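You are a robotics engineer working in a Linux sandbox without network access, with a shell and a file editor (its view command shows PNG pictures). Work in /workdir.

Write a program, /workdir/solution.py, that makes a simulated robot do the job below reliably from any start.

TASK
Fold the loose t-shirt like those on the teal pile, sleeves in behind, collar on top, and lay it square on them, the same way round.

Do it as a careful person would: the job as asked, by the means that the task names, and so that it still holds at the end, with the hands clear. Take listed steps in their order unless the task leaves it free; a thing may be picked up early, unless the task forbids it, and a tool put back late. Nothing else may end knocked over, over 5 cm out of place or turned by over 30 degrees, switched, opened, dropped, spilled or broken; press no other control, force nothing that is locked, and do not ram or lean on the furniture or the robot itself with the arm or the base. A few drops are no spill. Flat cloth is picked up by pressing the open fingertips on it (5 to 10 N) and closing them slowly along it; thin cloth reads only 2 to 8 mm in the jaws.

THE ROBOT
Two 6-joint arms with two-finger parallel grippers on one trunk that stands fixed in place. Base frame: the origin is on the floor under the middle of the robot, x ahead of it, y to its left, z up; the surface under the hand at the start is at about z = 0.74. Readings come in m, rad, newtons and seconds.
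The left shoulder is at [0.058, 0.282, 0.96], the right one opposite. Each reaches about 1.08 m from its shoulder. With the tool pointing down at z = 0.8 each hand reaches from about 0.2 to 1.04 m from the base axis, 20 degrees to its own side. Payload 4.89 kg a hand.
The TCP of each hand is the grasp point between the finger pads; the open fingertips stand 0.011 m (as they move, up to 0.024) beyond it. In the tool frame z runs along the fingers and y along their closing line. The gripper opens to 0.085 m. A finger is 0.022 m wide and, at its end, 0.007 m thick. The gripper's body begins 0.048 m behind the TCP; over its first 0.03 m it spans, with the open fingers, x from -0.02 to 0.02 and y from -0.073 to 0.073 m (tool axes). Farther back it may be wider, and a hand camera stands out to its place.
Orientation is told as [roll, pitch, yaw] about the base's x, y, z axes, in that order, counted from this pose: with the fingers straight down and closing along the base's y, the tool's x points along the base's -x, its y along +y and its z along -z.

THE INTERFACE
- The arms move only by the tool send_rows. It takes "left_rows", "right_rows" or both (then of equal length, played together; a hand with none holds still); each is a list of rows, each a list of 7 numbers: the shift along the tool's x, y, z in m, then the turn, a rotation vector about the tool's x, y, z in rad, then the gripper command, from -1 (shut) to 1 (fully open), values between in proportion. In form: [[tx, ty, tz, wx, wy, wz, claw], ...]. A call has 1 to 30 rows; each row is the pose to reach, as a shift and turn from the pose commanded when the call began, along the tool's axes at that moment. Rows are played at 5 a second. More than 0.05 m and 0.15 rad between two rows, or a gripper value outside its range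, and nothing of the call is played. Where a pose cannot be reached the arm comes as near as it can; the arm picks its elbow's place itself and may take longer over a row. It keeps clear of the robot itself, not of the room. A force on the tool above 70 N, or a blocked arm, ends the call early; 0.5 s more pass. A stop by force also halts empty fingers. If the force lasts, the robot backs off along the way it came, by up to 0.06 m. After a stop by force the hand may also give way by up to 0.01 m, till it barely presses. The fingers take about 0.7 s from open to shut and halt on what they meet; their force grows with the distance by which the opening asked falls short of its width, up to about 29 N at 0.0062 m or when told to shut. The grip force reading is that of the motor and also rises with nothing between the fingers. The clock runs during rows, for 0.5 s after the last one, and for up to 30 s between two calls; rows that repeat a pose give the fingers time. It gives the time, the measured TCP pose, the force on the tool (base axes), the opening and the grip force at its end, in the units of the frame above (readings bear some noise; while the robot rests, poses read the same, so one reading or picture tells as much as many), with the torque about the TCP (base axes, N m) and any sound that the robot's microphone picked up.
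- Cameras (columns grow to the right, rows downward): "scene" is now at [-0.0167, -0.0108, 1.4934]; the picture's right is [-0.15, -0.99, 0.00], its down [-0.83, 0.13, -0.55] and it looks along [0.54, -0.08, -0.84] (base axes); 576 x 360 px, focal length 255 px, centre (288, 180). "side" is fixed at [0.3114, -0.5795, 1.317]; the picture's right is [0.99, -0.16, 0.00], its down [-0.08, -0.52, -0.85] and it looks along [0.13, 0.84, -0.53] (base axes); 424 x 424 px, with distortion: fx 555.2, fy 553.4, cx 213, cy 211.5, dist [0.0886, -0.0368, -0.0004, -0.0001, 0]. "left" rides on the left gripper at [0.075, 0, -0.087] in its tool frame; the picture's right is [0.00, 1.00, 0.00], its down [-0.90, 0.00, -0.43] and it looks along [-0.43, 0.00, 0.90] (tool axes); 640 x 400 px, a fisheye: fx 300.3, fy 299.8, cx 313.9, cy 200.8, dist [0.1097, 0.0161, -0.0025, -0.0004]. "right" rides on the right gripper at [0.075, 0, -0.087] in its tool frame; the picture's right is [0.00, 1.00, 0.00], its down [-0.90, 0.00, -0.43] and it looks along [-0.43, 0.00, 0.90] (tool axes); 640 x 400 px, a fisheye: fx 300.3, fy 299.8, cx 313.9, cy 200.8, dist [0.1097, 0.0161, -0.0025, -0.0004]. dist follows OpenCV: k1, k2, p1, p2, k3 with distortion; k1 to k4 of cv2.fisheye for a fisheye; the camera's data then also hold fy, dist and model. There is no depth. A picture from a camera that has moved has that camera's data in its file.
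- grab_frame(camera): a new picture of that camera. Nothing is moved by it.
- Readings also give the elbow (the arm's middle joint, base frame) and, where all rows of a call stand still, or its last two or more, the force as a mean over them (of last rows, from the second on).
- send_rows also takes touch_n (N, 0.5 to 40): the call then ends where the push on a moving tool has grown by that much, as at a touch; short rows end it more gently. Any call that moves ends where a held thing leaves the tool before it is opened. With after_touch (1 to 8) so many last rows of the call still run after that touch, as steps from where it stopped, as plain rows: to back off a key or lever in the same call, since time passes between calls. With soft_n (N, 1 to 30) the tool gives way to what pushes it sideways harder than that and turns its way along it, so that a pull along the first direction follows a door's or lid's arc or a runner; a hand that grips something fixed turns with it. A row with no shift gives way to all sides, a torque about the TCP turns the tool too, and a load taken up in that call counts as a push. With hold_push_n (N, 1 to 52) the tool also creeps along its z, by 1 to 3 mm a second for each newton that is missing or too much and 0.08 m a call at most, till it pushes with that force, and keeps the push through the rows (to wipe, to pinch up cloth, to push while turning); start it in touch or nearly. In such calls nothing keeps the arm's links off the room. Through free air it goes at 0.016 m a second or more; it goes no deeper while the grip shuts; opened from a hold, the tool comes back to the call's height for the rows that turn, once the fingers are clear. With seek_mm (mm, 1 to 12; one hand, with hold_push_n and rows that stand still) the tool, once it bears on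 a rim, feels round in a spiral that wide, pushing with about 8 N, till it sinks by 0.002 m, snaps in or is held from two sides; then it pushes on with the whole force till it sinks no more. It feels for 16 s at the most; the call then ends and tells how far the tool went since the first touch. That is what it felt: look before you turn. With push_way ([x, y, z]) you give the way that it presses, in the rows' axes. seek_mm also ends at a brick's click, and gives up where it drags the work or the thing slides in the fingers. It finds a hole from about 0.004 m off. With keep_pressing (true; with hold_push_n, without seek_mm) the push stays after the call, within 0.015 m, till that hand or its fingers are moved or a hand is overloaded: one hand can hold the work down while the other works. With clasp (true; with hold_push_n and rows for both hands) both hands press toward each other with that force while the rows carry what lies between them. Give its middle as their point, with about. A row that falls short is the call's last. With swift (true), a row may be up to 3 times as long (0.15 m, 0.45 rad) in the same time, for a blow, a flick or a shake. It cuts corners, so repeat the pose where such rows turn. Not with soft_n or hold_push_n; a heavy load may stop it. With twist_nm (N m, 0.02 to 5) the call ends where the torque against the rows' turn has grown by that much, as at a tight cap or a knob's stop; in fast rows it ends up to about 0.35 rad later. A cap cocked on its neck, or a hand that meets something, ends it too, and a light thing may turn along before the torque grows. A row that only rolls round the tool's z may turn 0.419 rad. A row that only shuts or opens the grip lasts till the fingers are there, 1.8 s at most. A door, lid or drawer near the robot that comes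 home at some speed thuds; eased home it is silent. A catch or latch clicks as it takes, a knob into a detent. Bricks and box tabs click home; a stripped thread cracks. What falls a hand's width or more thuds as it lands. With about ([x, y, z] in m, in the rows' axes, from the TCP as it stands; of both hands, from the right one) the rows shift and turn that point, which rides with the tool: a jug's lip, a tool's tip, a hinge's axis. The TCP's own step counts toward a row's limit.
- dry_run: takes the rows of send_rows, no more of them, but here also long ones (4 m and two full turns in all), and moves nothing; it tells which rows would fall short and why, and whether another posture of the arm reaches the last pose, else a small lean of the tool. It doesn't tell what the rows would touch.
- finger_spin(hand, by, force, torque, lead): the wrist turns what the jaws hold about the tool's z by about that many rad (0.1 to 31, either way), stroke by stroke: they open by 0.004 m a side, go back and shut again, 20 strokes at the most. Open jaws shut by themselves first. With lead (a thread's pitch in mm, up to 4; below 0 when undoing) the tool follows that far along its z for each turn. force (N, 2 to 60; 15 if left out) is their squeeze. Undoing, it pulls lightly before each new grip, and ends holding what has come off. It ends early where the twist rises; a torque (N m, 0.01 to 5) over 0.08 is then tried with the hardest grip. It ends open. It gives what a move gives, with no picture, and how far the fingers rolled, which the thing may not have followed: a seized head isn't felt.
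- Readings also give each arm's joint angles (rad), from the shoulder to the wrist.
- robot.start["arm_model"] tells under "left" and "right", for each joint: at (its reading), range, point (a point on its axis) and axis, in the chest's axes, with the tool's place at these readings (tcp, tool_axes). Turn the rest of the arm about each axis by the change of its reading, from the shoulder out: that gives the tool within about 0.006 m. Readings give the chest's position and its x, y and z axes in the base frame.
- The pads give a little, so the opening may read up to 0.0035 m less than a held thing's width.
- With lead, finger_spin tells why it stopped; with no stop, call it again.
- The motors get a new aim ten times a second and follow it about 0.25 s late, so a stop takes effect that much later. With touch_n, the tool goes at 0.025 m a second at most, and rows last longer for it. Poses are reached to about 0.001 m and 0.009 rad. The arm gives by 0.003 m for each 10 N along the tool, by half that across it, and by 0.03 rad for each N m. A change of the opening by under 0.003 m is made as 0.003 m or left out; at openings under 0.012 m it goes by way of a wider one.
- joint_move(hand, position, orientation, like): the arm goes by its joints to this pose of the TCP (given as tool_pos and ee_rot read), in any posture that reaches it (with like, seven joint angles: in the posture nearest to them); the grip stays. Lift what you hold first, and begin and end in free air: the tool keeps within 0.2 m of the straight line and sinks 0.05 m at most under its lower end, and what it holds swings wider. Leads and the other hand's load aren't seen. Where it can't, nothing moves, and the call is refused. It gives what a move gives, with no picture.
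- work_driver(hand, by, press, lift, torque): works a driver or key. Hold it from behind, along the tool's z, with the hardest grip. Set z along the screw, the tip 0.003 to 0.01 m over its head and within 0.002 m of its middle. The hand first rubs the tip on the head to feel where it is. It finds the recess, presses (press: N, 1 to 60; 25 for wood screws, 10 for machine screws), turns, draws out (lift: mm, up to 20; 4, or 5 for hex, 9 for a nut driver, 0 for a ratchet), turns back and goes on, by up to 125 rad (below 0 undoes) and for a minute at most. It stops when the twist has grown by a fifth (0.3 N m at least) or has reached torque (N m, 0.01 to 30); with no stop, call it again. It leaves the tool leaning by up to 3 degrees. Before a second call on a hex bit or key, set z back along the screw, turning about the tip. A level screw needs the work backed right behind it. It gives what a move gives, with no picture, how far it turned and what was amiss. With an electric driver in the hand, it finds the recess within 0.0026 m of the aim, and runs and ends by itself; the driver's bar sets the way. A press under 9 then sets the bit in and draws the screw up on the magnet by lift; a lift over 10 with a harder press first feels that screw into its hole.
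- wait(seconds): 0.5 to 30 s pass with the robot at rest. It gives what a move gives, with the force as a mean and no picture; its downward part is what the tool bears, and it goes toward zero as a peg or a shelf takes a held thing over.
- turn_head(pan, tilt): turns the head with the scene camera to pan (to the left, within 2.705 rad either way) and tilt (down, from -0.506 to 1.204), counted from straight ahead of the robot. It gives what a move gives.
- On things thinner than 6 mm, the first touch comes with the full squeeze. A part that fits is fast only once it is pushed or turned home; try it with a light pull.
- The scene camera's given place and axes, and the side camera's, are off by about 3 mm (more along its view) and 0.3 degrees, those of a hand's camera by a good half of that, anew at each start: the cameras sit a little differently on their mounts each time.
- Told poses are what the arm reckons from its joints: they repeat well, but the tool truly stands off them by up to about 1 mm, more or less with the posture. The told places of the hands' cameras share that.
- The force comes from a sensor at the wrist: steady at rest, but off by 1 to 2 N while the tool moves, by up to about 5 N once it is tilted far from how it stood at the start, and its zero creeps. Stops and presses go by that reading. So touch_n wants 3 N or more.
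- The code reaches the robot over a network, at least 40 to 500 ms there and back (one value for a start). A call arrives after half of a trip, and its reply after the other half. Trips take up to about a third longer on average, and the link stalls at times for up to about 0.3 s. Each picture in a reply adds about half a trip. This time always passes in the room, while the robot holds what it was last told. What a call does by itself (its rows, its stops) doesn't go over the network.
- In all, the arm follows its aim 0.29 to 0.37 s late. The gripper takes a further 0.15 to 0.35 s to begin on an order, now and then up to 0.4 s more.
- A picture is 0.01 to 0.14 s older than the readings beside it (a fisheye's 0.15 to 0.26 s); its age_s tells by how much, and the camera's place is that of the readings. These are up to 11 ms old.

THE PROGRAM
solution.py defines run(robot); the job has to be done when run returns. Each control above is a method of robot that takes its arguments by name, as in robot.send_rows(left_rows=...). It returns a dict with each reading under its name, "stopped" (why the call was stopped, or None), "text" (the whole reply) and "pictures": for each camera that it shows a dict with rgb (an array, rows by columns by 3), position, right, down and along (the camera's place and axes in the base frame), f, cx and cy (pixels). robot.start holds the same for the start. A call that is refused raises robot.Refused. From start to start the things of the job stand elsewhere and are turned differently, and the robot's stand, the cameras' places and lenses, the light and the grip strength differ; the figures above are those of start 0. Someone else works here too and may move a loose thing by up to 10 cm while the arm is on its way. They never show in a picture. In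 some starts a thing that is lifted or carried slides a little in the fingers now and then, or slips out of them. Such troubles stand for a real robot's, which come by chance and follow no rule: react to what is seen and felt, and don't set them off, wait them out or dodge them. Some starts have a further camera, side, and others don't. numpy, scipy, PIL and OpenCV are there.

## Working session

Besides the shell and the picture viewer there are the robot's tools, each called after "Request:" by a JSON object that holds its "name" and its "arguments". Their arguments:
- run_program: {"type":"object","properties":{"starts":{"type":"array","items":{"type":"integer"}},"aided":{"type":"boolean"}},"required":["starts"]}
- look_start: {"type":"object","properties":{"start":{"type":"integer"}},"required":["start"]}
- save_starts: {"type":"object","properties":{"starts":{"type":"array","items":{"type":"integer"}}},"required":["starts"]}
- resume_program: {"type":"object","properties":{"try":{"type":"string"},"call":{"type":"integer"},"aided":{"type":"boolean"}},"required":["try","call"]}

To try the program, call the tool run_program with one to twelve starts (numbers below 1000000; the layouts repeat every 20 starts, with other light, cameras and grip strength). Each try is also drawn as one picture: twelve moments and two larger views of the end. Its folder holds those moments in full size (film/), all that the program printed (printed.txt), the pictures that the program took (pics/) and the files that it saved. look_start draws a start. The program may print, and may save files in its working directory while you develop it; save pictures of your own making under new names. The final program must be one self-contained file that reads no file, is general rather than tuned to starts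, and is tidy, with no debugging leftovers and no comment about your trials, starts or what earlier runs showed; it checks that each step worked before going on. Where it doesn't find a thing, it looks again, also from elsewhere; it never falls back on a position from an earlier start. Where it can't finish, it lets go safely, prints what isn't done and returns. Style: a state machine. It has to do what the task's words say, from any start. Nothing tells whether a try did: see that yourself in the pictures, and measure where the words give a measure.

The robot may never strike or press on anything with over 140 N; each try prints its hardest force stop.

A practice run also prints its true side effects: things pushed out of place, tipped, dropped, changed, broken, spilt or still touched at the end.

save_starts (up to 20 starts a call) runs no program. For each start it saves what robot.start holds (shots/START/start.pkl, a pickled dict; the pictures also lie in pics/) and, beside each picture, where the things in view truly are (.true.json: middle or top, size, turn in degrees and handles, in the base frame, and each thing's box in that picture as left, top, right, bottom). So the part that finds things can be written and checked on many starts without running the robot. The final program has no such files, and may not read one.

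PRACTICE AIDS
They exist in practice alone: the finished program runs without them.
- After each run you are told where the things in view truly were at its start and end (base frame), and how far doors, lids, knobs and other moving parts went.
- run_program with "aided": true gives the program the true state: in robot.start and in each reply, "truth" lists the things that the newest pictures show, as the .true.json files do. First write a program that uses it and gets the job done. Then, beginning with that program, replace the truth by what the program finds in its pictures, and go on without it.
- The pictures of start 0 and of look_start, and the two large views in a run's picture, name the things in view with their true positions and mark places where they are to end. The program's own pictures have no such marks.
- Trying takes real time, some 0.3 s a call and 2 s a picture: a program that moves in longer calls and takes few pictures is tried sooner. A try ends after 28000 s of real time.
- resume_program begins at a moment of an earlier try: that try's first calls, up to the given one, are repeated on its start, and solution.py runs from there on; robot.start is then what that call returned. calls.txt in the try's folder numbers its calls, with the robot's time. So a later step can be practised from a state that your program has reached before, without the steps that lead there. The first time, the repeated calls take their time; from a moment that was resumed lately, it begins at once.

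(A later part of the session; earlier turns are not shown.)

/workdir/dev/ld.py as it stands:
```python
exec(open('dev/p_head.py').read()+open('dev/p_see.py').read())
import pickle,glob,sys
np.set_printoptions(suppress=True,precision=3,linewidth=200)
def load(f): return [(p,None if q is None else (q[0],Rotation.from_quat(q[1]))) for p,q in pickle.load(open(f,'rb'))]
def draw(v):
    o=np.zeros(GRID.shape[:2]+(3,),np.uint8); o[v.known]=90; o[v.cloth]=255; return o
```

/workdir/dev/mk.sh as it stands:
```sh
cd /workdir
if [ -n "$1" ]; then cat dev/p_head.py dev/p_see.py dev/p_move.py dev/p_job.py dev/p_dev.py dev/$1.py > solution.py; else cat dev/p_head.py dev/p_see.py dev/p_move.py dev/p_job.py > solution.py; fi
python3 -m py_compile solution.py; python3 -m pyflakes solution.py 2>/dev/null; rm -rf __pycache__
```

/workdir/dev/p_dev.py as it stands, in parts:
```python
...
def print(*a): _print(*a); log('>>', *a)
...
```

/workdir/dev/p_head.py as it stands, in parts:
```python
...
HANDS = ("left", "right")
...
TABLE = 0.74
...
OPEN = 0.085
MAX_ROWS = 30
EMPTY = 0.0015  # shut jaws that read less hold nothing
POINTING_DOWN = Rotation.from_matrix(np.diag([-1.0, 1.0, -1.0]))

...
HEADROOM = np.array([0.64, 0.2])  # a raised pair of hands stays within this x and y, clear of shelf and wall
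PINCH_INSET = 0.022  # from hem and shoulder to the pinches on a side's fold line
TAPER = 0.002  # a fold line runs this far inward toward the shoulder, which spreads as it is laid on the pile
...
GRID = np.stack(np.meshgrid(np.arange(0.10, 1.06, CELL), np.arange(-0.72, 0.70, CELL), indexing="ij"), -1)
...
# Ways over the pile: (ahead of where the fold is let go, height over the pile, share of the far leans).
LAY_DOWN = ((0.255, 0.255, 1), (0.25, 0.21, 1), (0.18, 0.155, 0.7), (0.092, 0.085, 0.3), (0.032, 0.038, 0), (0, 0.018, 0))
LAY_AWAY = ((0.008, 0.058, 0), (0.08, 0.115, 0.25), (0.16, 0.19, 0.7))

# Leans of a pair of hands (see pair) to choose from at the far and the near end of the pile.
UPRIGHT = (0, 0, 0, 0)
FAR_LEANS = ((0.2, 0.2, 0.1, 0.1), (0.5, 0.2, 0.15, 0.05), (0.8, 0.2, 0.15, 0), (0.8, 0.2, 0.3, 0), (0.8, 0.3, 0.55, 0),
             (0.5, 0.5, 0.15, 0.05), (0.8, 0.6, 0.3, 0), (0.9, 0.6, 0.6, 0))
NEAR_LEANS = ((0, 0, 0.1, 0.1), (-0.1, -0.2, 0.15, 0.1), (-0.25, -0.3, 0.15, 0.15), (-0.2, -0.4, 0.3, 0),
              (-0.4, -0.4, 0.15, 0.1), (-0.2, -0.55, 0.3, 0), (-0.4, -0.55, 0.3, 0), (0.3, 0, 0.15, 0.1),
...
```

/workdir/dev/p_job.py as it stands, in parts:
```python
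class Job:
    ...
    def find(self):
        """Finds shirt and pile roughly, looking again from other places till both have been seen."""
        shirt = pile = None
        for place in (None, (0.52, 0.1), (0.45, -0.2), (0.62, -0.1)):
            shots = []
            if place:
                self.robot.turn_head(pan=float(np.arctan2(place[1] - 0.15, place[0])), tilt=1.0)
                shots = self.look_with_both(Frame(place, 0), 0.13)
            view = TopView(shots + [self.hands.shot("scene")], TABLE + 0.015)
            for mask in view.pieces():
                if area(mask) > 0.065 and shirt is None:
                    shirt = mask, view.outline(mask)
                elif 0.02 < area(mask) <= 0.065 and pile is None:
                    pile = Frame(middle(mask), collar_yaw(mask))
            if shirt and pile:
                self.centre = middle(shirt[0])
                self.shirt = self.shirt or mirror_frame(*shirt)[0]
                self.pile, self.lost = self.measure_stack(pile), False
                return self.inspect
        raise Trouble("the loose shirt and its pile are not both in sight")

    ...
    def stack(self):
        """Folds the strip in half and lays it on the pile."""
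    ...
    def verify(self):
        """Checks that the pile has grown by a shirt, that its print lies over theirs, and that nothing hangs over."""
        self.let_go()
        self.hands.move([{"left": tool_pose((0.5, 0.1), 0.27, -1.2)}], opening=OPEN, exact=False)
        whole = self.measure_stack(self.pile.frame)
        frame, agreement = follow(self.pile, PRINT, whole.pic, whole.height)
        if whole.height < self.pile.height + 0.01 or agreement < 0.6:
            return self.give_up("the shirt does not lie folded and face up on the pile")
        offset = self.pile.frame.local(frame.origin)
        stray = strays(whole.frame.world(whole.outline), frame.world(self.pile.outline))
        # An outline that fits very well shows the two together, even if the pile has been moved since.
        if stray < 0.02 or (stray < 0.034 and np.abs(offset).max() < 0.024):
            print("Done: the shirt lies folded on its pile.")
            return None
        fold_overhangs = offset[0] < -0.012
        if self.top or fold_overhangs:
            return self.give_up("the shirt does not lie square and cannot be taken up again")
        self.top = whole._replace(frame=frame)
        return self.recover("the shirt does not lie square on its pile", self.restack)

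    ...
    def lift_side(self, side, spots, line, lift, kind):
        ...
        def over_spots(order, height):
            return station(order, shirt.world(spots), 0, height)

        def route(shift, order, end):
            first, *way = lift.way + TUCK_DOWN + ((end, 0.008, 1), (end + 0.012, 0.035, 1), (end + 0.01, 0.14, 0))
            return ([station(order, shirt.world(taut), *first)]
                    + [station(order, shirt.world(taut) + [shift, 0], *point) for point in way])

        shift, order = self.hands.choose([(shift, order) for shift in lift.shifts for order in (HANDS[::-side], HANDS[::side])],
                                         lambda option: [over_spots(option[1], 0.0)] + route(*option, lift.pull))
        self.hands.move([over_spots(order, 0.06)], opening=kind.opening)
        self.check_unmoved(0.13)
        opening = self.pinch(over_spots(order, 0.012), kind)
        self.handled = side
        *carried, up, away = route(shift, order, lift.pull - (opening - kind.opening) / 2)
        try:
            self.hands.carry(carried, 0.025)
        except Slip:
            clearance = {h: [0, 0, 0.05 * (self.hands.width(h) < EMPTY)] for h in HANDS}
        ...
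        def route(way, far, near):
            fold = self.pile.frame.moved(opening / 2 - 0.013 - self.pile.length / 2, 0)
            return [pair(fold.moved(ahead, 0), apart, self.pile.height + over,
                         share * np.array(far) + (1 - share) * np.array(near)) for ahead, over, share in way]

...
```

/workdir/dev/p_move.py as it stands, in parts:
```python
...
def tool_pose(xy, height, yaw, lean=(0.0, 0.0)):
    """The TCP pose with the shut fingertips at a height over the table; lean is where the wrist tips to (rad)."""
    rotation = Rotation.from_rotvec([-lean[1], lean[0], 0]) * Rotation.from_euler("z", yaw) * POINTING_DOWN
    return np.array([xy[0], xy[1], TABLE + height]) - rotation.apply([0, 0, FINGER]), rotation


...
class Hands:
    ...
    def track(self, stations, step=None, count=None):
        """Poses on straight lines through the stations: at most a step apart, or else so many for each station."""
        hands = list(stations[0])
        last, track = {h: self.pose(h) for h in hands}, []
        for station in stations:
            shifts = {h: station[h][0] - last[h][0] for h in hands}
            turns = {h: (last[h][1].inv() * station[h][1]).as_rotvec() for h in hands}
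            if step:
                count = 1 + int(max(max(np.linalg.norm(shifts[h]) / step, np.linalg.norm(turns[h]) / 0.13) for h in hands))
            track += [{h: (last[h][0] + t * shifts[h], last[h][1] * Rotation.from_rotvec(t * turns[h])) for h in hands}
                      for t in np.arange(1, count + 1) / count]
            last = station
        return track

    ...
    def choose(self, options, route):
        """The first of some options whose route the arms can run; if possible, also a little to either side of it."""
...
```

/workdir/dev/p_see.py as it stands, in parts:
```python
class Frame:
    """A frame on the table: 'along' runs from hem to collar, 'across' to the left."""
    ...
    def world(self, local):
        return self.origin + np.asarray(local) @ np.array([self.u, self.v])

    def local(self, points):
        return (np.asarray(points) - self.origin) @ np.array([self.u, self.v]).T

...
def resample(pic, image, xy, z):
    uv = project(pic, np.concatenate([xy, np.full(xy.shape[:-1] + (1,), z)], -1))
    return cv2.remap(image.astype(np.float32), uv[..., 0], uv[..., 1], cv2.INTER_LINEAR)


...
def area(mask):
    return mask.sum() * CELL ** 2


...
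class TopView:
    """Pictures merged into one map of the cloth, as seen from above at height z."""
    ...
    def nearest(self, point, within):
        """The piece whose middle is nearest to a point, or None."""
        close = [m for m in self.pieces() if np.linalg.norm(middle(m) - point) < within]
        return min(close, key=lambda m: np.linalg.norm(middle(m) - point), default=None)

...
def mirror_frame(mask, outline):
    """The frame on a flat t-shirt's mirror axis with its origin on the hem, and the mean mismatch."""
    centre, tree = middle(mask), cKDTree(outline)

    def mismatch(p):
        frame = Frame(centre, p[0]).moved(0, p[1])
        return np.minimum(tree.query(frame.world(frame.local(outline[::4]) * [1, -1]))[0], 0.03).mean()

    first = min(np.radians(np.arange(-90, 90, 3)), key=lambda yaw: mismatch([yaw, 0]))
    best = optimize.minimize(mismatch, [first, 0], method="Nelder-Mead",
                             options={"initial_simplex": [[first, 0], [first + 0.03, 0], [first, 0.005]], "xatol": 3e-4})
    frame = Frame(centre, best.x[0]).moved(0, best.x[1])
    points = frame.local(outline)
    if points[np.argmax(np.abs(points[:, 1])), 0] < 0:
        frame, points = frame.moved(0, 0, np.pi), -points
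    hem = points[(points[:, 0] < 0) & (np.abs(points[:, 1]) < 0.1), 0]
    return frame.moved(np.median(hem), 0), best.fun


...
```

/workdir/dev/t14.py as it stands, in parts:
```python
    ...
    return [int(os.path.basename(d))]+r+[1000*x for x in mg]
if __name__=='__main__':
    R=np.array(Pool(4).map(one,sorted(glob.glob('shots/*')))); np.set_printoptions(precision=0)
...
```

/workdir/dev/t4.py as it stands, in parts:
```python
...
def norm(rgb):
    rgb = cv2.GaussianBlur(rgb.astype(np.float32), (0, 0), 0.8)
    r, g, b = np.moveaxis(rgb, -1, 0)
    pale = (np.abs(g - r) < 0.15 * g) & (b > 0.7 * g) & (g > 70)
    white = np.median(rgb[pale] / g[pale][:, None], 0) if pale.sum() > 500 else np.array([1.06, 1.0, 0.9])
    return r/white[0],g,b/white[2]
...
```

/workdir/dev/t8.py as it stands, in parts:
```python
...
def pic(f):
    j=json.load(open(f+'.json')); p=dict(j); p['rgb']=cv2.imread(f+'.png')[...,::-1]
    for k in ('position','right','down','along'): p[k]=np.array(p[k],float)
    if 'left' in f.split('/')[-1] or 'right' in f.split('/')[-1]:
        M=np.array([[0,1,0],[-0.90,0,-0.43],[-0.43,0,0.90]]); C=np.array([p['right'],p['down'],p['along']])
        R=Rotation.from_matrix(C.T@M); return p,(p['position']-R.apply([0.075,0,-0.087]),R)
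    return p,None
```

Request:
{"name": "run_program", "arguments": {"starts": [637,864,18,7]}}

```text
start 637: the program ran to its end; ended at 168 s after 90 calls; force stops 0; side effects: none; picture: runs/024_start637/film.png
truly, at the start (base frame, m): teal t-shirt middle [0.526, 0.066, 0.742], its own corners (two of the hem, then the upper outer ends) [[0.291, 0.228, 0.742], [0.298, -0.105, 0.742], [0.646, -0.184, 0.743], [0.636, 0.321, 0.743]], the middle of its top edge [0.729, 0.07, 0.742], 100% lying open
truly, at the end (base frame, m): teal t-shirt middle [0.351, -0.427, 0.793], its own corners (two of the hem, then the upper outer ends) [[0.444, -0.439, 0.79], [0.401, -0.522, 0.786], [0.416, -0.409, 0.795], [0.372, -0.494, 0.795]], the middle of its top edge [0.451, -0.48, 0.783], 28% lying open; folded teal t-shirt middle [0.363, -0.436, 0.771], turned -119.0 degrees; folded teal t-shirt middle [0.371, -0.434, 0.75], turned -122.0 degrees; bead tin middle [0.36, -0.705, 0.749], turned -82.0 degrees
truly, parts that move: brown mailer left inner wall turns from 90 (shut) to 0 (open) degrees: 0 at the start, 0 to 0 on the way, 0 at the end; brown mailer left wall top turns from 90 (shut) to 0 (open) degrees: 0 at the start, 0 to 0 on the way, 0 at the end; brown mailer left outer wall turns from 90 (shut) to 0 (open) degrees: -0 at the start, -0 to -0 on the way, -0 at the end; brown mailer left front ear turns from 90 (shut) to 0 (open) degrees: -0 at the start, -0 to -0 on the way, -0 at the end; brown mailer left back ear turns from 90 (shut) to 0 (open) degrees: 0 at the start, 0 to 0 on the way, 0 at the end
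Done: the shirt lies folded on its pile.

start 864: the program ran to its end; ended at 121 s after 89 calls; force stops 0; side effects: none; picture: runs/024_start864/film.png
truly, at the start (base frame, m): teal t-shirt middle [0.477, 0.009, 0.742], its own corners (two of the hem, then the upper outer ends) [[0.213, 0.118, 0.742], [0.29, -0.206, 0.742], [0.647, -0.209, 0.743], [0.53, 0.281, 0.743]], the middle of its top edge [0.674, 0.056, 0.742], 100% lying open
truly, at the end (base frame, m): teal t-shirt middle [0.366, -0.428, 0.794], its own corners (two of the hem, then the upper outer ends) [[0.444, -0.375, 0.787], [0.443, -0.457, 0.79], [0.403, -0.371, 0.8], [0.429, -0.451, 0.787]], the middle of its top edge [0.479, -0.406, 0.783], 30% lying open; folded teal t-shirt middle [0.384, -0.423, 0.771], turned -79.0 degrees; folded teal t-shirt middle [0.389, -0.416, 0.75], turned -82.0 degrees
truly, parts that move: brown mailer left inner wall turns from 90 (shut) to 0 (open) degrees: 0 at the start, 0 to 0 on the way, 0 at the end
Done: the shirt lies folded on its pile.

start 18: the program ran to its end; ended at 151 s after 88 calls; force stops 0; side effects: none; picture: runs/024_start18/film.png
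truly, at the start (base frame, m): teal t-shirt middle [0.633, 0.099, 0.742], its own corners (two of the hem, then the upper outer ends) [[0.381, 0.233, 0.742], [0.426, -0.097, 0.742], [0.781, -0.136, 0.743], [0.713, 0.365, 0.743]], the middle of its top edge [0.834, 0.126, 0.742], 100% lying open; folded teal t-shirt middle [0.544, -0.336, 0.771], turned -93.0 degrees; folded teal t-shirt middle [0.55, -0.33, 0.75], turned -96.0 degrees
truly, at the end (base frame, m): teal t-shirt middle [0.526, -0.332, 0.793], its own corners (two of the hem, then the upper outer ends) [[0.612, -0.317, 0.798], [0.613, -0.417, 0.786], [0.569, -0.282, 0.797], [0.586, -0.37, 0.795]], the middle of its top edge [0.639, -0.335, 0.783], 28% lying open; folded teal t-shirt middle [0.543, -0.336, 0.771], turned -93.0 degrees; folded teal t-shirt middle [0.549, -0.33, 0.75], turned -96.0 degrees
truly, parts that move: brown mailer left inner wall turns from 90 (shut) to 0 (open) degrees: 0 at the start, 0 to 0 on the way, 0 at the end
Done: the shirt lies folded on its pile.

start 7: the program ran to its end; ended at 147 s after 87 calls; force stops 0; side effects: none; picture: runs/024_start7/film.png
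truly, at the start (base frame, m): teal t-shirt middle [0.54, 0.176, 0.742], its own corners (two of the hem, then the upper outer ends) [[0.278, 0.29, 0.742], [0.349, -0.036, 0.742], [0.706, -0.046, 0.743], [0.598, 0.447, 0.743]], the middle of its top edge [0.738, 0.22, 0.742], 100% lying open; folded teal t-shirt middle [0.475, -0.292, 0.771], turned -70.0 degrees; folded teal t-shirt middle [0.478, -0.285, 0.75], turned -72.0 degrees
truly, at the end (base frame, m): teal t-shirt middle [0.459, -0.297, 0.795], its own corners (two of the hem, then the upper outer ends) [[0.531, -0.222, 0.786], [0.529, -0.294, 0.797], [0.502, -0.232, 0.804], [0.495, -0.284, 0.794]], the middle of its top edge [0.565, -0.256, 0.783], 29% lying open; folded teal t-shirt middle [0.474, -0.293, 0.771], turned -70.0 degrees; folded teal t-shirt middle [0.478, -0.285, 0.75], turned -72.0 degrees
truly, parts that move: brown mailer left inner wall turns from 90 (shut) to 0 (open) degrees: 0 at the start, 0 to 0 on the way, 0 at the end; brown mailer left lid wing turns from 90 (shut) to 0 (open) degrees: 0 at the start, 0 to 0 on the way, 0 at the end
Done: the shirt lies folded on its pile.
```

```bash
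cd /workdir && for d in runs/024_*; do echo $d; grep -E "blank|END|stack|follow|Trouble|!!" $d/log.txt | cut -c1-260; done; python3 - <<'E'
import cv2,numpy as np,glob
a=[cv2.resize(cv2.imread(f),None,fx=1.4,fy=1.4) for f in sorted(glob.glob('runs/024_*/end.png'))]
cv2.imwrite('pics/m.png',np.hstack(a))
E
```

```text
runs/024_start18
blanked the first scene picture
  stack [0.225 0.179 0.034]
inspect t=90 (1, -1) -> stack None
  stack [0.223 0.179 0.036]
  follow [ 2. -2.] 0.0 0.98
  stack [0.233 0.182 0.061]
END None
  follow [0. 4.] 0.0 0.96
runs/024_start637
blanked the first scene picture
  stack [0.224 0.179 0.035]
inspect t=95 (1, -1) -> stack None
  stack [0.224 0.179 0.035]
  follow [0. 0.] 0.0 0.98
  stack [0.23  0.182 0.062]
END None
  follow [2. 4.] 0.02 0.94
runs/024_start7
blanked the first scene picture
  stack [0.224 0.179 0.035]
inspect t=86 (1, -1) -> stack None
  stack [0.224 0.179 0.035]
  follow [0. 0.] 0.02 0.98
  stack [0.231 0.182 0.066]
END None
  follow [ 2. -2.] 0.02 0.92
runs/024_start864
blanked the first scene picture
  stack [0.225 0.179 0.033]
inspect t=71 (1, -1) -> stack None
  stack [0.224 0.18  0.033]
  follow [ 2. -0.] 0.0 0.98
  stack [0.237 0.19  0.064]
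END None
  follow [ 2. -2.] -0.02 0.94
```

View /workdir/pics/m.png

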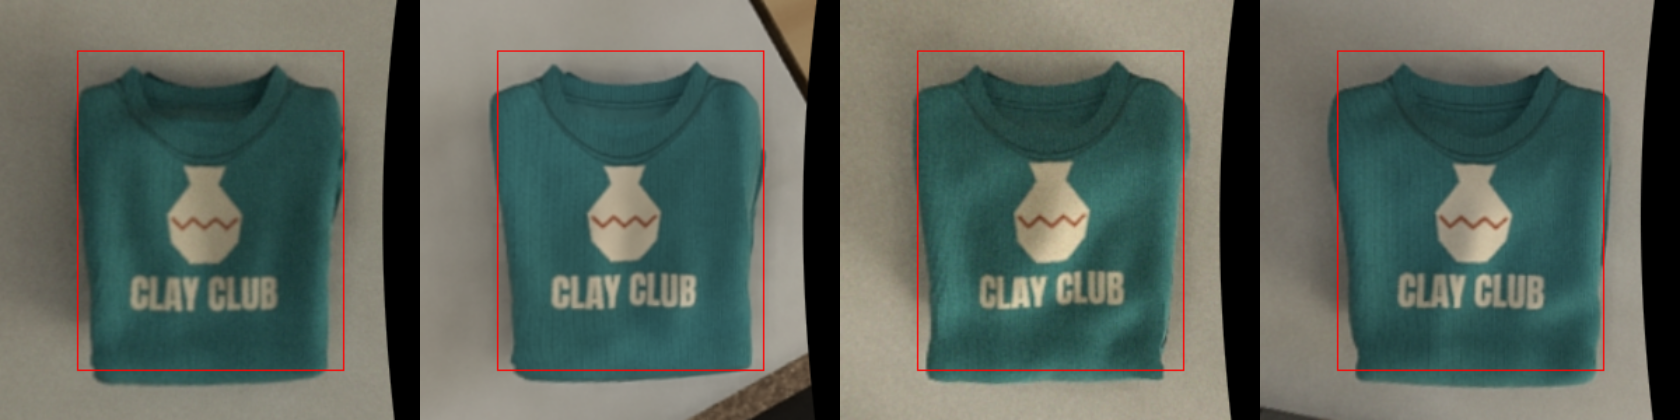

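View /workdir/runs/024_start864/film.png

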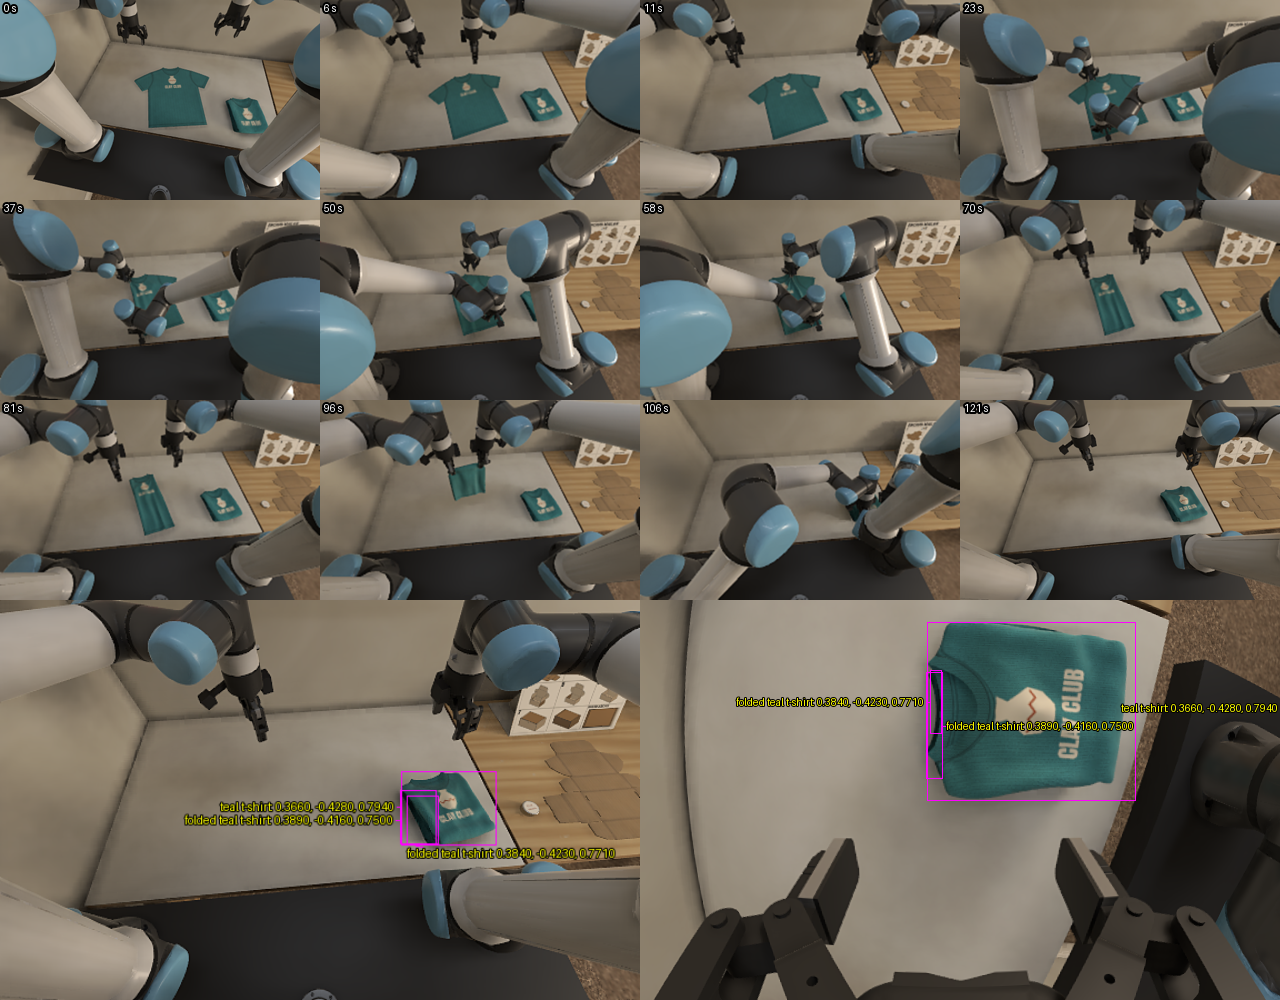

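```bash
cd /workdir && cp -r dev /tmp/dev_backup_$(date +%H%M) && python3 - <<'E'
import re
def sub(f,a,b):
    s=open(f).read(); assert s.count(a)==1,(f,a,s.count(a)); open(f,'w').write(s.replace(a,b))
H,S,M,J='dev/p_head.py','dev/p_see.py','dev/p_move.py','dev/p_job.py'
sub(H,'''PINCH_INSET = 0.022''','''LOOKOUTS = ((0.52, 0.1), (0.45, -0.2), (0.62, -0.1))  # places over the table from which the hands search it
LEFT_PARKED = ((0.5, 0.1), 0.27, -1.2)  # place, height and yaw that leave the right hand room over the pile
LOOSE_AREA = 0.065  # a larger piece of cloth is an open shirt, a smaller one a folded shirt
PINCH_INSET = 0.022''')
sub(J,'for place in (None, (0.52, 0.1), (0.45, -0.2), (0.62, -0.1)):','for place in (None, *LOOKOUTS):')
sub(J,'if area(mask) > 0.065 and shirt is None:','if area(mask) > LOOSE_AREA and shirt is None:')
sub(J,'elif 0.02 < area(mask) <= 0.065 and pile is None:','elif 0.02 < area(mask) <= LOOSE_AREA and pile is None:')
sub(J,'tool_pose((0.5, 0.1), 0.27, -1.2)','tool_pose(*LEFT_PARKED)')
sub(J,'''        shift, order = self.hands.choose([(shift, order) for shift in lift.shifts for order in (HANDS[::-side], HANDS[::side])],
                                         lambda option: [over_spots(option[1], 0.0)] + route(*option, lift.pull))
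''','''        options = [(shift, order) for shift in lift.shifts for order in (HANDS[::-side], HANDS[::side])]
        shift, order = self.hands.choose(options, lambda way: [over_spots(way[1], 0.0)] + route(*way, lift.pull))
''')
sub(M,'''                count = 1 + int(max(max(np.linalg.norm(shifts[h]) / step, np.linalg.norm(turns[h]) / 0.13) for h in hands))
            track += [{h: (last[h][0] + t * shifts[h], last[h][1] * Rotation.from_rotvec(t * turns[h])) for h in hands}
''','''                count = 1 + int(max(max(np.linalg.norm(shifts[h]) / step, np.linalg.norm(turns[h]) / ROW_TURN)
                                    for h in hands))
            track += [{h: (last[h][0] + t * shifts[h], last[h][1] * Rotation.from_rotvec(t * turns[h])) for h in hands}
''')
sub(H,'MAX_ROWS = 30\n','MAX_ROWS = 30\nROW_TURN = 0.13  # the largest turn from one row to the next\n')
sub(S,'''    best = optimize.minimize(mismatch, [first, 0], method="Nelder-Mead",
                             options={"initial_simplex": [[first, 0], [first + 0.03, 0], [first, 0.005]], "xatol": 3e-4})
''','''    simplex = [[first, 0], [first + 0.03, 0], [first, 0.005]]
    best = optimize.minimize(mismatch, simplex[0], method="Nelder-Mead",
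                             options={"initial_simplex": simplex, "xatol": 3e-4})
''')
sub(H,'''LAY_DOWN = ((0.255, 0.255, 1), (0.25, 0.21, 1), (0.18, 0.155, 0.7), (0.092, 0.085, 0.3), (0.032, 0.038, 0), (0, 0.018, 0))
''','''LAY_DOWN = ((0.255, 0.255, 1), (0.25, 0.21, 1), (0.18, 0.155, 0.7), (0.092, 0.085, 0.3), (0.032, 0.038, 0),
            (0, 0.018, 0))
''')
sub(H,'''FAR_LEANS = ((0.2, 0.2, 0.1, 0.1), (0.5, 0.2, 0.15, 0.05), (0.8, 0.2, 0.15, 0), (0.8, 0.2, 0.3, 0), (0.8, 0.3, 0.55, 0),
             (0.5, 0.5, 0.15, 0.05), (0.8, 0.6, 0.3, 0), (0.9, 0.6, 0.6, 0))
''','''FAR_LEANS = ((0.2, 0.2, 0.1, 0.1), (0.5, 0.2, 0.15, 0.05), (0.8, 0.2, 0.15, 0), (0.8, 0.2, 0.3, 0),
             (0.8, 0.3, 0.55, 0), (0.5, 0.5, 0.15, 0.05), (0.8, 0.6, 0.3, 0), (0.9, 0.6, 0.6, 0))
''')
E
sh dev/mk.sh; awk 'length>120{print FILENAME": "FNR": "length}' solution.py; wc -l solution.py; grep -nE "open\(|pickle|truth|imwrite|log\(|start [0-9]|trial" solution.py; md5sum solution.py
```

```text
802 solution.py
fc3b0e128992e2f79b243e19063e8e3e  solution.py
```

Request:
{"name": "run_program", "arguments": {"starts": [2200,2201,2202,2203,2204,2205,2206,2207,2208,2209]}}

```text
start 2200: the program ran to its end; ended at 120 s after 82 calls; force stops 0; side effects: none; picture: runs/025_start2200/film.png
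truly, at the start (base frame, m): teal t-shirt middle [0.539, -0.014, 0.742], its own corners (two of the hem, then the upper outer ends) [[0.309, 0.154, 0.742], [0.306, -0.179, 0.742], [0.652, -0.267, 0.743], [0.656, 0.237, 0.743]], the middle of its top edge [0.742, -0.015, 0.742], 100% lying open; folded teal t-shirt middle [0.374, -0.401, 0.771], turned -61.0 degrees; folded teal t-shirt middle [0.376, -0.393, 0.75], turned -63.0 degrees
truly, at the end (base frame, m): teal t-shirt middle [0.359, -0.407, 0.795], its own corners (two of the hem, then the upper outer ends) [[0.416, -0.33, 0.785], [0.425, -0.39, 0.795], [0.382, -0.336, 0.806], [0.412, -0.376, 0.792]], the middle of its top edge [0.455, -0.355, 0.783], 27% lying open; folded teal t-shirt middle [0.373, -0.402, 0.771], turned -61.0 degrees; folded teal t-shirt middle [0.375, -0.393, 0.75], turned -63.0 degrees
Done: the shirt lies folded on its pile.

start 2201: the program ran to its end; ended at 125 s after 82 calls; force stops 0; side effects: none; picture: runs/025_start2201/film.png
truly, at the start (base frame, m): teal t-shirt middle [0.506, 0.06, 0.742], its own corners (two of the hem, then the upper outer ends) [[0.255, 0.195, 0.742], [0.298, -0.135, 0.742], [0.653, -0.175, 0.743], [0.587, 0.325, 0.743]], the middle of its top edge [0.707, 0.086, 0.742], 100% lying open; folded teal t-shirt middle [0.366, -0.332, 0.771], turned -118.0 degrees; folded teal t-shirt middle [0.374, -0.329, 0.75], turned -120.0 degrees
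truly, at the end (base frame, m): teal t-shirt middle [0.354, -0.325, 0.796], its own corners (two of the hem, then the upper outer ends) [[0.451, -0.33, 0.786], [0.413, -0.405, 0.791], [0.411, -0.295, 0.802], [0.397, -0.347, 0.791]], the middle of its top edge [0.452, -0.381, 0.783], 28% lying open; folded teal t-shirt middle [0.365, -0.332, 0.771], turned -118.0 degrees; folded teal t-shirt middle [0.373, -0.329, 0.75], turned -120.0 degrees
Done: the shirt lies folded on its pile.

start 2202: the program ran to its end; ended at 143 s after 90 calls; force stops 0; side effects: none; picture: runs/025_start2202/film.png
truly, at the start (base frame, m): teal t-shirt middle [0.512, 0.069, 0.742], its own corners (two of the hem, then the upper outer ends) [[0.251, 0.184, 0.742], [0.321, -0.142, 0.742], [0.676, -0.153, 0.743], [0.571, 0.34, 0.743]], the middle of its top edge [0.71, 0.112, 0.742], 100% lying open; folded teal t-shirt middle [0.492, -0.442, 0.771], turned -99.0 degrees; folded teal t-shirt middle [0.498, -0.437, 0.75], turned -102.0 degrees
truly, at the end (base frame, m): teal t-shirt middle [0.478, -0.436, 0.793], its own corners (two of the hem, then the upper outer ends) [[0.575, -0.418, 0.789], [0.567, -0.511, 0.788], [0.531, -0.391, 0.795], [0.527, -0.481, 0.787]], the middle of its top edge [0.591, -0.45, 0.783], 28% lying open; folded teal t-shirt middle [0.491, -0.442, 0.771], turned -99.0 degrees; folded teal t-shirt middle [0.498, -0.437, 0.75], turned -102.0 degrees
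truly, parts that move: brown mailer left inner wall turns from 90 (shut) to 0 (open) degrees: 0 at the start, 0 to 0 on the way, 0 at the end; brown mailer left wall top turns from 90 (shut) to 0 (open) degrees: 0 at the start, 0 to 0 on the way, 0 at the end; brown mailer left outer wall turns from 90 (shut) to 0 (open) degrees: -0 at the start, -0 to -0 on the way, -0 at the end; brown mailer left back ear turns from 90 (shut) to 0 (open) degrees: 0 at the start, 0 to 0 on the way, 0 at the end; brown mailer left lid wing turns from 90 (shut) to 0 (open) degrees: 0 at the start, 0 to 0 on the way, 0 at the end
Done: the shirt lies folded on its pile.

start 2203: the program ran to its end; ended at 136 s after 92 calls; force stops 0; side effects: none; picture: runs/025_start2203/film.png
truly, at the start (base frame, m): teal t-shirt middle [0.478, 0.013, 0.742], its own corners (two of the hem, then the upper outer ends) [[0.23, 0.154, 0.742], [0.265, -0.177, 0.742], [0.619, -0.226, 0.743], [0.566, 0.276, 0.743]], the middle of its top edge [0.68, 0.034, 0.742], 100% lying open; folded teal t-shirt middle [0.485, -0.441, 0.771], turned -70.0 degrees; folded teal t-shirt middle [0.488, -0.434, 0.75], turned -72.0 degrees
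truly, at the end (base frame, m): teal t-shirt middle [0.473, -0.446, 0.795], its own corners (two of the hem, then the upper outer ends) [[0.547, -0.4, 0.786], [0.544, -0.453, 0.793], [0.517, -0.382, 0.802], [0.551, -0.454, 0.792]], the middle of its top edge [0.581, -0.41, 0.783], 29% lying open; folded teal t-shirt middle [0.482, -0.443, 0.771], turned -70.0 degrees; folded teal t-shirt middle [0.487, -0.434, 0.75], turned -73.0 degrees
truly, parts that move: brown mailer left inner wall turns from 90 (shut) to 0 (open) degrees: 0 at the start, 0 to 0 on the way, 0 at the end; brown mailer left wall top turns from 90 (shut) to 0 (open) degrees: 0 at the start, 0 to 0 on the way, 0 at the end; brown mailer left outer wall turns from 90 (shut) to 0 (open) degrees: -0 at the start, -0 to -0 on the way, -0 at the end; brown mailer left back ear turns from 90 (shut) to 0 (open) degrees: 0 at the start, 0 to 0 on the way, 0 at the end; brown mailer left front ear turns from 90 (shut) to 0 (open) degrees: -0 at the start, -0 to -0 on the way, -0 at the end
Done: the shirt lies folded on its pile.

start 2204: the program ran to its end; ended at 140 s after 81 calls; force stops 0; side effects: none; picture: runs/025_start2204/film.png
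truly, at the start (base frame, m): teal t-shirt middle [0.477, 0.009, 0.742], its own corners (two of the hem, then the upper outer ends) [[0.213, 0.118, 0.742], [0.29, -0.206, 0.742], [0.647, -0.209, 0.743], [0.53, 0.281, 0.743]], the middle of its top edge [0.674, 0.056, 0.742], 100% lying open; folded teal t-shirt middle [0.385, -0.423, 0.771], turned -79.0 degrees; folded teal t-shirt middle [0.389, -0.416, 0.75], turned -82.0 degrees
truly, at the end (base frame, m): teal t-shirt middle [0.369, -0.422, 0.793], its own corners (two of the hem, then the upper outer ends) [[0.449, -0.352, 0.786], [0.474, -0.452, 0.786], [0.402, -0.36, 0.805], [0.433, -0.432, 0.789]], the middle of its top edge [0.48, -0.404, 0.783], 28% lying open; folded teal t-shirt middle [0.384, -0.423, 0.771], turned -79.0 degrees; folded teal t-shirt middle [0.389, -0.416, 0.75], turned -82.0 degrees
truly, parts that move: brown mailer left inner wall turns from 90 (shut) to 0 (open) degrees: 0 at the start, 0 to 0 on the way, 0 at the end; brown mailer left outer wall turns from 90 (shut) to 0 (open) degrees: -0 at the start, -0 to -0 on the way, -0 at the end; brown mailer left back ear turns from 90 (shut) to 0 (open) degrees: 0 at the start, 0 to 0 on the way, 0 at the end
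Done: the shirt lies folded on its pile.

start 2205: the program ran to its end; ended at 127 s after 82 calls; force stops 0; side effects: none; picture: runs/025_start2205/film.png
truly, at the start (base frame, m): teal t-shirt middle [0.497, 0.131, 0.742], its own corners (two of the hem, then the upper outer ends) [[0.283, 0.319, 0.742], [0.25, -0.013, 0.742], [0.585, -0.131, 0.743], [0.636, 0.371, 0.743]], the middle of its top edge [0.699, 0.111, 0.742], 100% lying open; folded teal t-shirt middle [0.46, -0.355, 0.771], turned -56.0 degrees; folded teal t-shirt middle [0.461, -0.346, 0.75], turned -59.0 degrees
truly, at the end (base frame, m): teal t-shirt middle [0.447, -0.365, 0.795], its own corners (two of the hem, then the upper outer ends) [[0.493, -0.297, 0.79], [0.555, -0.383, 0.789], [0.469, -0.298, 0.796], [0.51, -0.372, 0.787]], the middle of its top edge [0.546, -0.305, 0.783], 29% lying open; folded teal t-shirt middle [0.459, -0.355, 0.771], turned -56.0 degrees; folded teal t-shirt middle [0.461, -0.347, 0.75], turned -59.0 degrees
Done: the shirt lies folded on its pile.

start 2206: the program ran to its end; ended at 122 s after 83 calls; force stops 0; side effects: none; picture: runs/025_start2206/film.png
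truly, at the start (base frame, m): teal t-shirt middle [0.501, 0.008, 0.742], its own corners (two of the hem, then the upper outer ends) [[0.244, 0.131, 0.742], [0.302, -0.196, 0.742], [0.657, -0.22, 0.742], [0.57, 0.277, 0.743]], the middle of its top edge [0.701, 0.044, 0.742], 100% lying open; folded teal t-shirt middle [0.353, -0.385, 0.771], turned -112.0 degrees; folded teal t-shirt middle [0.36, -0.382, 0.75], turned -115.0 degrees
truly, at the end (base frame, m): teal t-shirt middle [0.335, -0.379, 0.795], its own corners (two of the hem, then the upper outer ends) [[0.438, -0.385, 0.784], [0.4, -0.472, 0.792], [0.392, -0.346, 0.796], [0.36, -0.445, 0.805]], the middle of its top edge [0.441, -0.419, 0.783], 27% lying open; folded teal t-shirt middle [0.352, -0.385, 0.771], turned -112.0 degrees; folded teal t-shirt middle [0.36, -0.381, 0.75], turned -115.0 degrees
truly, parts that move: brown mailer left inner wall turns from 90 (shut) to 0 (open) degrees: 0 at the start, 0 to 0 on the way, 0 at the end; brown mailer left wall top turns from 90 (shut) to 0 (open) degrees: 0 at the start, 0 to 0 on the way, 0 at the end
Done: the shirt lies folded on its pile.

start 2207: the program ran to its end; ended at 130 s after 81 calls; force stops 0; side effects: none; picture: runs/025_start2207/film.png
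truly, at the start (base frame, m): teal t-shirt middle [0.54, 0.177, 0.742], its own corners (two of the hem, then the upper outer ends) [[0.278, 0.29, 0.742], [0.349, -0.036, 0.742], [0.706, -0.045, 0.743], [0.598, 0.447, 0.743]], the middle of its top edge [0.738, 0.22, 0.742], 100% lying open; folded teal t-shirt middle [0.475, -0.292, 0.771], turned -70.0 degrees; folded teal t-shirt middle [0.478, -0.284, 0.75], turned -72.0 degrees
truly, at the end (base frame, m): teal t-shirt middle [0.46, -0.295, 0.796], its own corners (two of the hem, then the upper outer ends) [[0.53, -0.238, 0.791], [0.557, -0.294, 0.786], [0.479, -0.244, 0.803], [0.518, -0.272, 0.798]], the middle of its top edge [0.569, -0.262, 0.783], 26% lying open; folded teal t-shirt middle [0.475, -0.292, 0.771], turned -70.0 degrees; folded teal t-shirt middle [0.478, -0.285, 0.75], turned -72.0 degrees
Done: the shirt lies folded on its pile.

start 2208: the program ran to its end; ended at 154 s after 82 calls; force stops 0; side effects: none; picture: runs/025_start2208/film.png
truly, at the start (base frame, m): teal t-shirt middle [0.534, 0.049, 0.742], its own corners (two of the hem, then the upper outer ends) [[0.277, 0.173, 0.742], [0.335, -0.155, 0.742], [0.691, -0.179, 0.743], [0.603, 0.318, 0.743]], the middle of its top edge [0.734, 0.085, 0.742], 100% lying open; folded teal t-shirt middle [0.41, -0.375, 0.771], turned -65.0 degrees; folded teal t-shirt middle [0.413, -0.367, 0.75], turned -67.0 degrees
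truly, at the end (base frame, m): teal t-shirt middle [0.395, -0.383, 0.794], its own corners (two of the hem, then the upper outer ends) [[0.467, -0.315, 0.786], [0.502, -0.402, 0.786], [0.407, -0.313, 0.803], [0.464, -0.401, 0.792]], the middle of its top edge [0.499, -0.331, 0.783], 29% lying open; folded teal t-shirt middle [0.41, -0.376, 0.771], turned -65.0 degrees; folded teal t-shirt middle [0.413, -0.367, 0.75], turned -67.0 degrees
truly, parts that move: brown mailer left inner wall turns from 90 (shut) to 0 (open) degrees: 0 at the start, 0 to 0 on the way, 0 at the end; brown mailer left lid wing turns from 90 (shut) to 0 (open) degrees: 0 at the start, 0 to 0 on the way, 0 at the end
Done: the shirt lies folded on its pile.

start 2209: the program ran to its end; ended at 129 s after 82 calls; force stops 0; side effects: none; picture: runs/025_start2209/film.png
truly, at the start (base frame, m): teal t-shirt middle [0.511, -0.014, 0.742], its own corners (two of the hem, then the upper outer ends) [[0.264, 0.128, 0.742], [0.298, -0.203, 0.742], [0.651, -0.254, 0.743], [0.6, 0.248, 0.743]], the middle of its top edge [0.713, 0.006, 0.742], 100% lying open; folded teal t-shirt middle [0.51, -0.387, 0.771], turned -112.0 degrees; folded teal t-shirt middle [0.518, -0.384, 0.75], turned -115.0 degrees
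truly, at the end (base frame, m): teal t-shirt middle [0.497, -0.379, 0.793], its own corners (two of the hem, then the upper outer ends) [[0.594, -0.389, 0.79], [0.566, -0.47, 0.789], [0.558, -0.34, 0.798], [0.532, -0.435, 0.787]], the middle of its top edge [0.6, -0.424, 0.783], 29% lying open; folded teal t-shirt middle [0.509, -0.387, 0.771], turned -112.0 degrees; folded teal t-shirt middle [0.517, -0.384, 0.75], turned -115.0 degrees
truly, parts that move: brown mailer left inner wall turns from 90 (shut) to 0 (open) degrees: 0 at the start, 0 to 0 on the way, 0 at the end
Done: the shirt lies folded on its pile.
```

```bash
cd /workdir && cat dev/t8.py | head -20; ls runs/025_start2200 runs/025_start2200/pics runs/025_start2200/film; tail -5 runs/025_start2200/calls.txt | cut -c1-200
```

```text
exec(open('dev/ld.py').read())
import json
def pic(f):
    j=json.load(open(f+'.json')); p=dict(j); p['rgb']=cv2.imread(f+'.png')[...,::-1]
    for k in ('position','right','down','along'): p[k]=np.array(p[k],float)
    if 'left' in f.split('/')[-1] or 'right' in f.split('/')[-1]:
        M=np.array([[0,1,0],[-0.90,0,-0.43],[-0.43,0,0.90]]); C=np.array([p['right'],p['down'],p['along']])
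        R=Rotation.from_matrix(C.T@M); return p,(p['position']-R.apply([0.075,0,-0.087]),R)
    return p,None
runs/025_start2200:
calls.txt
film
film.png
pics
printed.txt
solution.py

runs/025_start2200/film:
00_0s.png
01_5s.png
02_12s.png
03_28s.png
04_41s.png
05_58s.png
06_63s.png
07_76s.png
08_88s.png
09_100s.png
10_107s.png
11_120s.png

runs/025_start2200/pics:
000_left.json
000_left.png
000_right.json
000_right.png
000_scene.json
000_scene.png
000_side.json
000_side.png
001_scene.json
001_scene.png
005_right.json
005_right.png
008_right.json
008_right.png
012_left.json
012_left.png
013_right.json
013_right.png
019_left.json
019_left.png
020_right.json
020_right.png
032_left.json
032_left.png
033_right.json
033_right.png
039_left.json
039_left.png
040_right.json
040_right.png
052_left.json
052_left.png
053_right.json
053_right.png
056_right.json
056_right.png
060_right.json
060_right.png
063_left.json
063_left.png
064_right.json
064_right.png
076_left.json
076_left.png
077_right.json
077_right.png
087_right.json
087_right.png
096_right.json
096_right.png
099_right.json
099_right.png
78 117.4 s wait
79 117.5 s grab_frame
80 118.6 s send_rows
81 119.7 s wait
82 119.7 s grab_frame
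```

```bash
cd /workdir && cat > dev/t15.py <<'E'
exec(open('dev/t8.py').read().split('if __name__')[0].split('\nfor ')[0].split('    return p,None')[0]+'    return p,None\n')
run=sys.argv[1]; rows=[list(map(float,l.split())) for l in sys.stdin if l.strip()]; ims=[]
print('start | neck along(from pile fold edge; pile notch ~213) across | silhouette vs pile box 229x189 (+ = sticks out): fold collar left right | width at fold, shoulder')
for s,px,py,yaw,nx,ny in rows:
    d=f'runs/{run}_start{int(s)}'; fr=Frame((px,py),np.radians(yaw+90))
    fs=sorted(glob.glob(d+'/pics/*_right.png'))[-2:]; shots=[pic(f[:-4]) for f in fs]
    v=TopView(shots,TABLE+0.052); m=v.nearest(fr.origin,0.1); P=fr.local(GRID[m])*1000
    wid=lambda a,b:np.ptp(P[(P[:,0]>a)&(P[:,0]<b),1])
    n=fr.local([nx,ny])*1000
    print(int(s),'|',round(n[0]+114.5),round(n[1]),'|',*[round(x) for x in (-114.5-P[:,0].min(),P[:,0].max()-114.5,P[:,1].max()-94.5,-94.5-P[:,1].min())],'|',round(wid(-100,-90)),round(wid(50,70)))
    A,B=np.meshgrid(np.arange(0.15,-0.15,-0.001)[:300],np.arange(0.15,-0.15,-0.001)[:300],indexing='ij')
    o=np.uint8(resample(shots[0][0],shots[0][0]['rgb'],fr.world(np.stack([A,B],-1)),TABLE+0.056))[...,::-1].copy()
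    cv2.rectangle(o,(150-95,150-114),(150+95,150+114),(0,0,255)); cv2.putText(o,str(int(s)),(4,16),0,0.5,(0,0,255),1); ims.append(o)
while len(ims)%5: ims.append(ims[0]*0)
cv2.imwrite('pics/m.png',np.vstack([np.hstack(ims[i:i+5]) for i in range(0,len(ims),5)]))
E
python3 dev/t15.py 025 <<'E'
2200 0.373 -0.402 -61 0.455 -0.355
2201 0.365 -0.332 -118 0.452 -0.381
2202 0.491 -0.442 -99 0.591 -0.45
2203 0.482 -0.443 -70 0.581 -0.41
2204 0.384 -0.423 -79 0.48 -0.404
2205 0.459 -0.355 -56 0.546 -0.305
2206 0.352 -0.385 -112 0.441 -0.419
2207 0.475 -0.292 -70 0.569 -0.262
2208 0.41 -0.376 -65 0.499 -0.331
2209 0.509 -0.387 -112 0.6 -0.424
E
```

```text
start | neck along(from pile fold edge; pile notch ~213) across | silhouette vs pile box 229x189 (+ = sticks out): fold collar left right | width at fold, shoulder
2200 | 209 1 | 3 -3 5 -5 | 162 189
2201 | 214 -2 | 0 1 -3 4 | 171 190
2202 | 215 8 | 1 3 9 5 | 173 203
2203 | 219 -3 | 3 4 9 5 | 163 203
2204 | 212 0 | 3 0 17 3 | 180 208
2205 | 215 -7 | 9 -4 2 14 | 175 205
2206 | 210 2 | 7 -2 -2 5 | 171 192
2207 | 213 -4 | 1 0 -3 -5 | 167 181
2208 | 214 3 | 7 -1 3 14 | 173 205
2209 | 213 0 | 4 0 11 2 | 175 202
```

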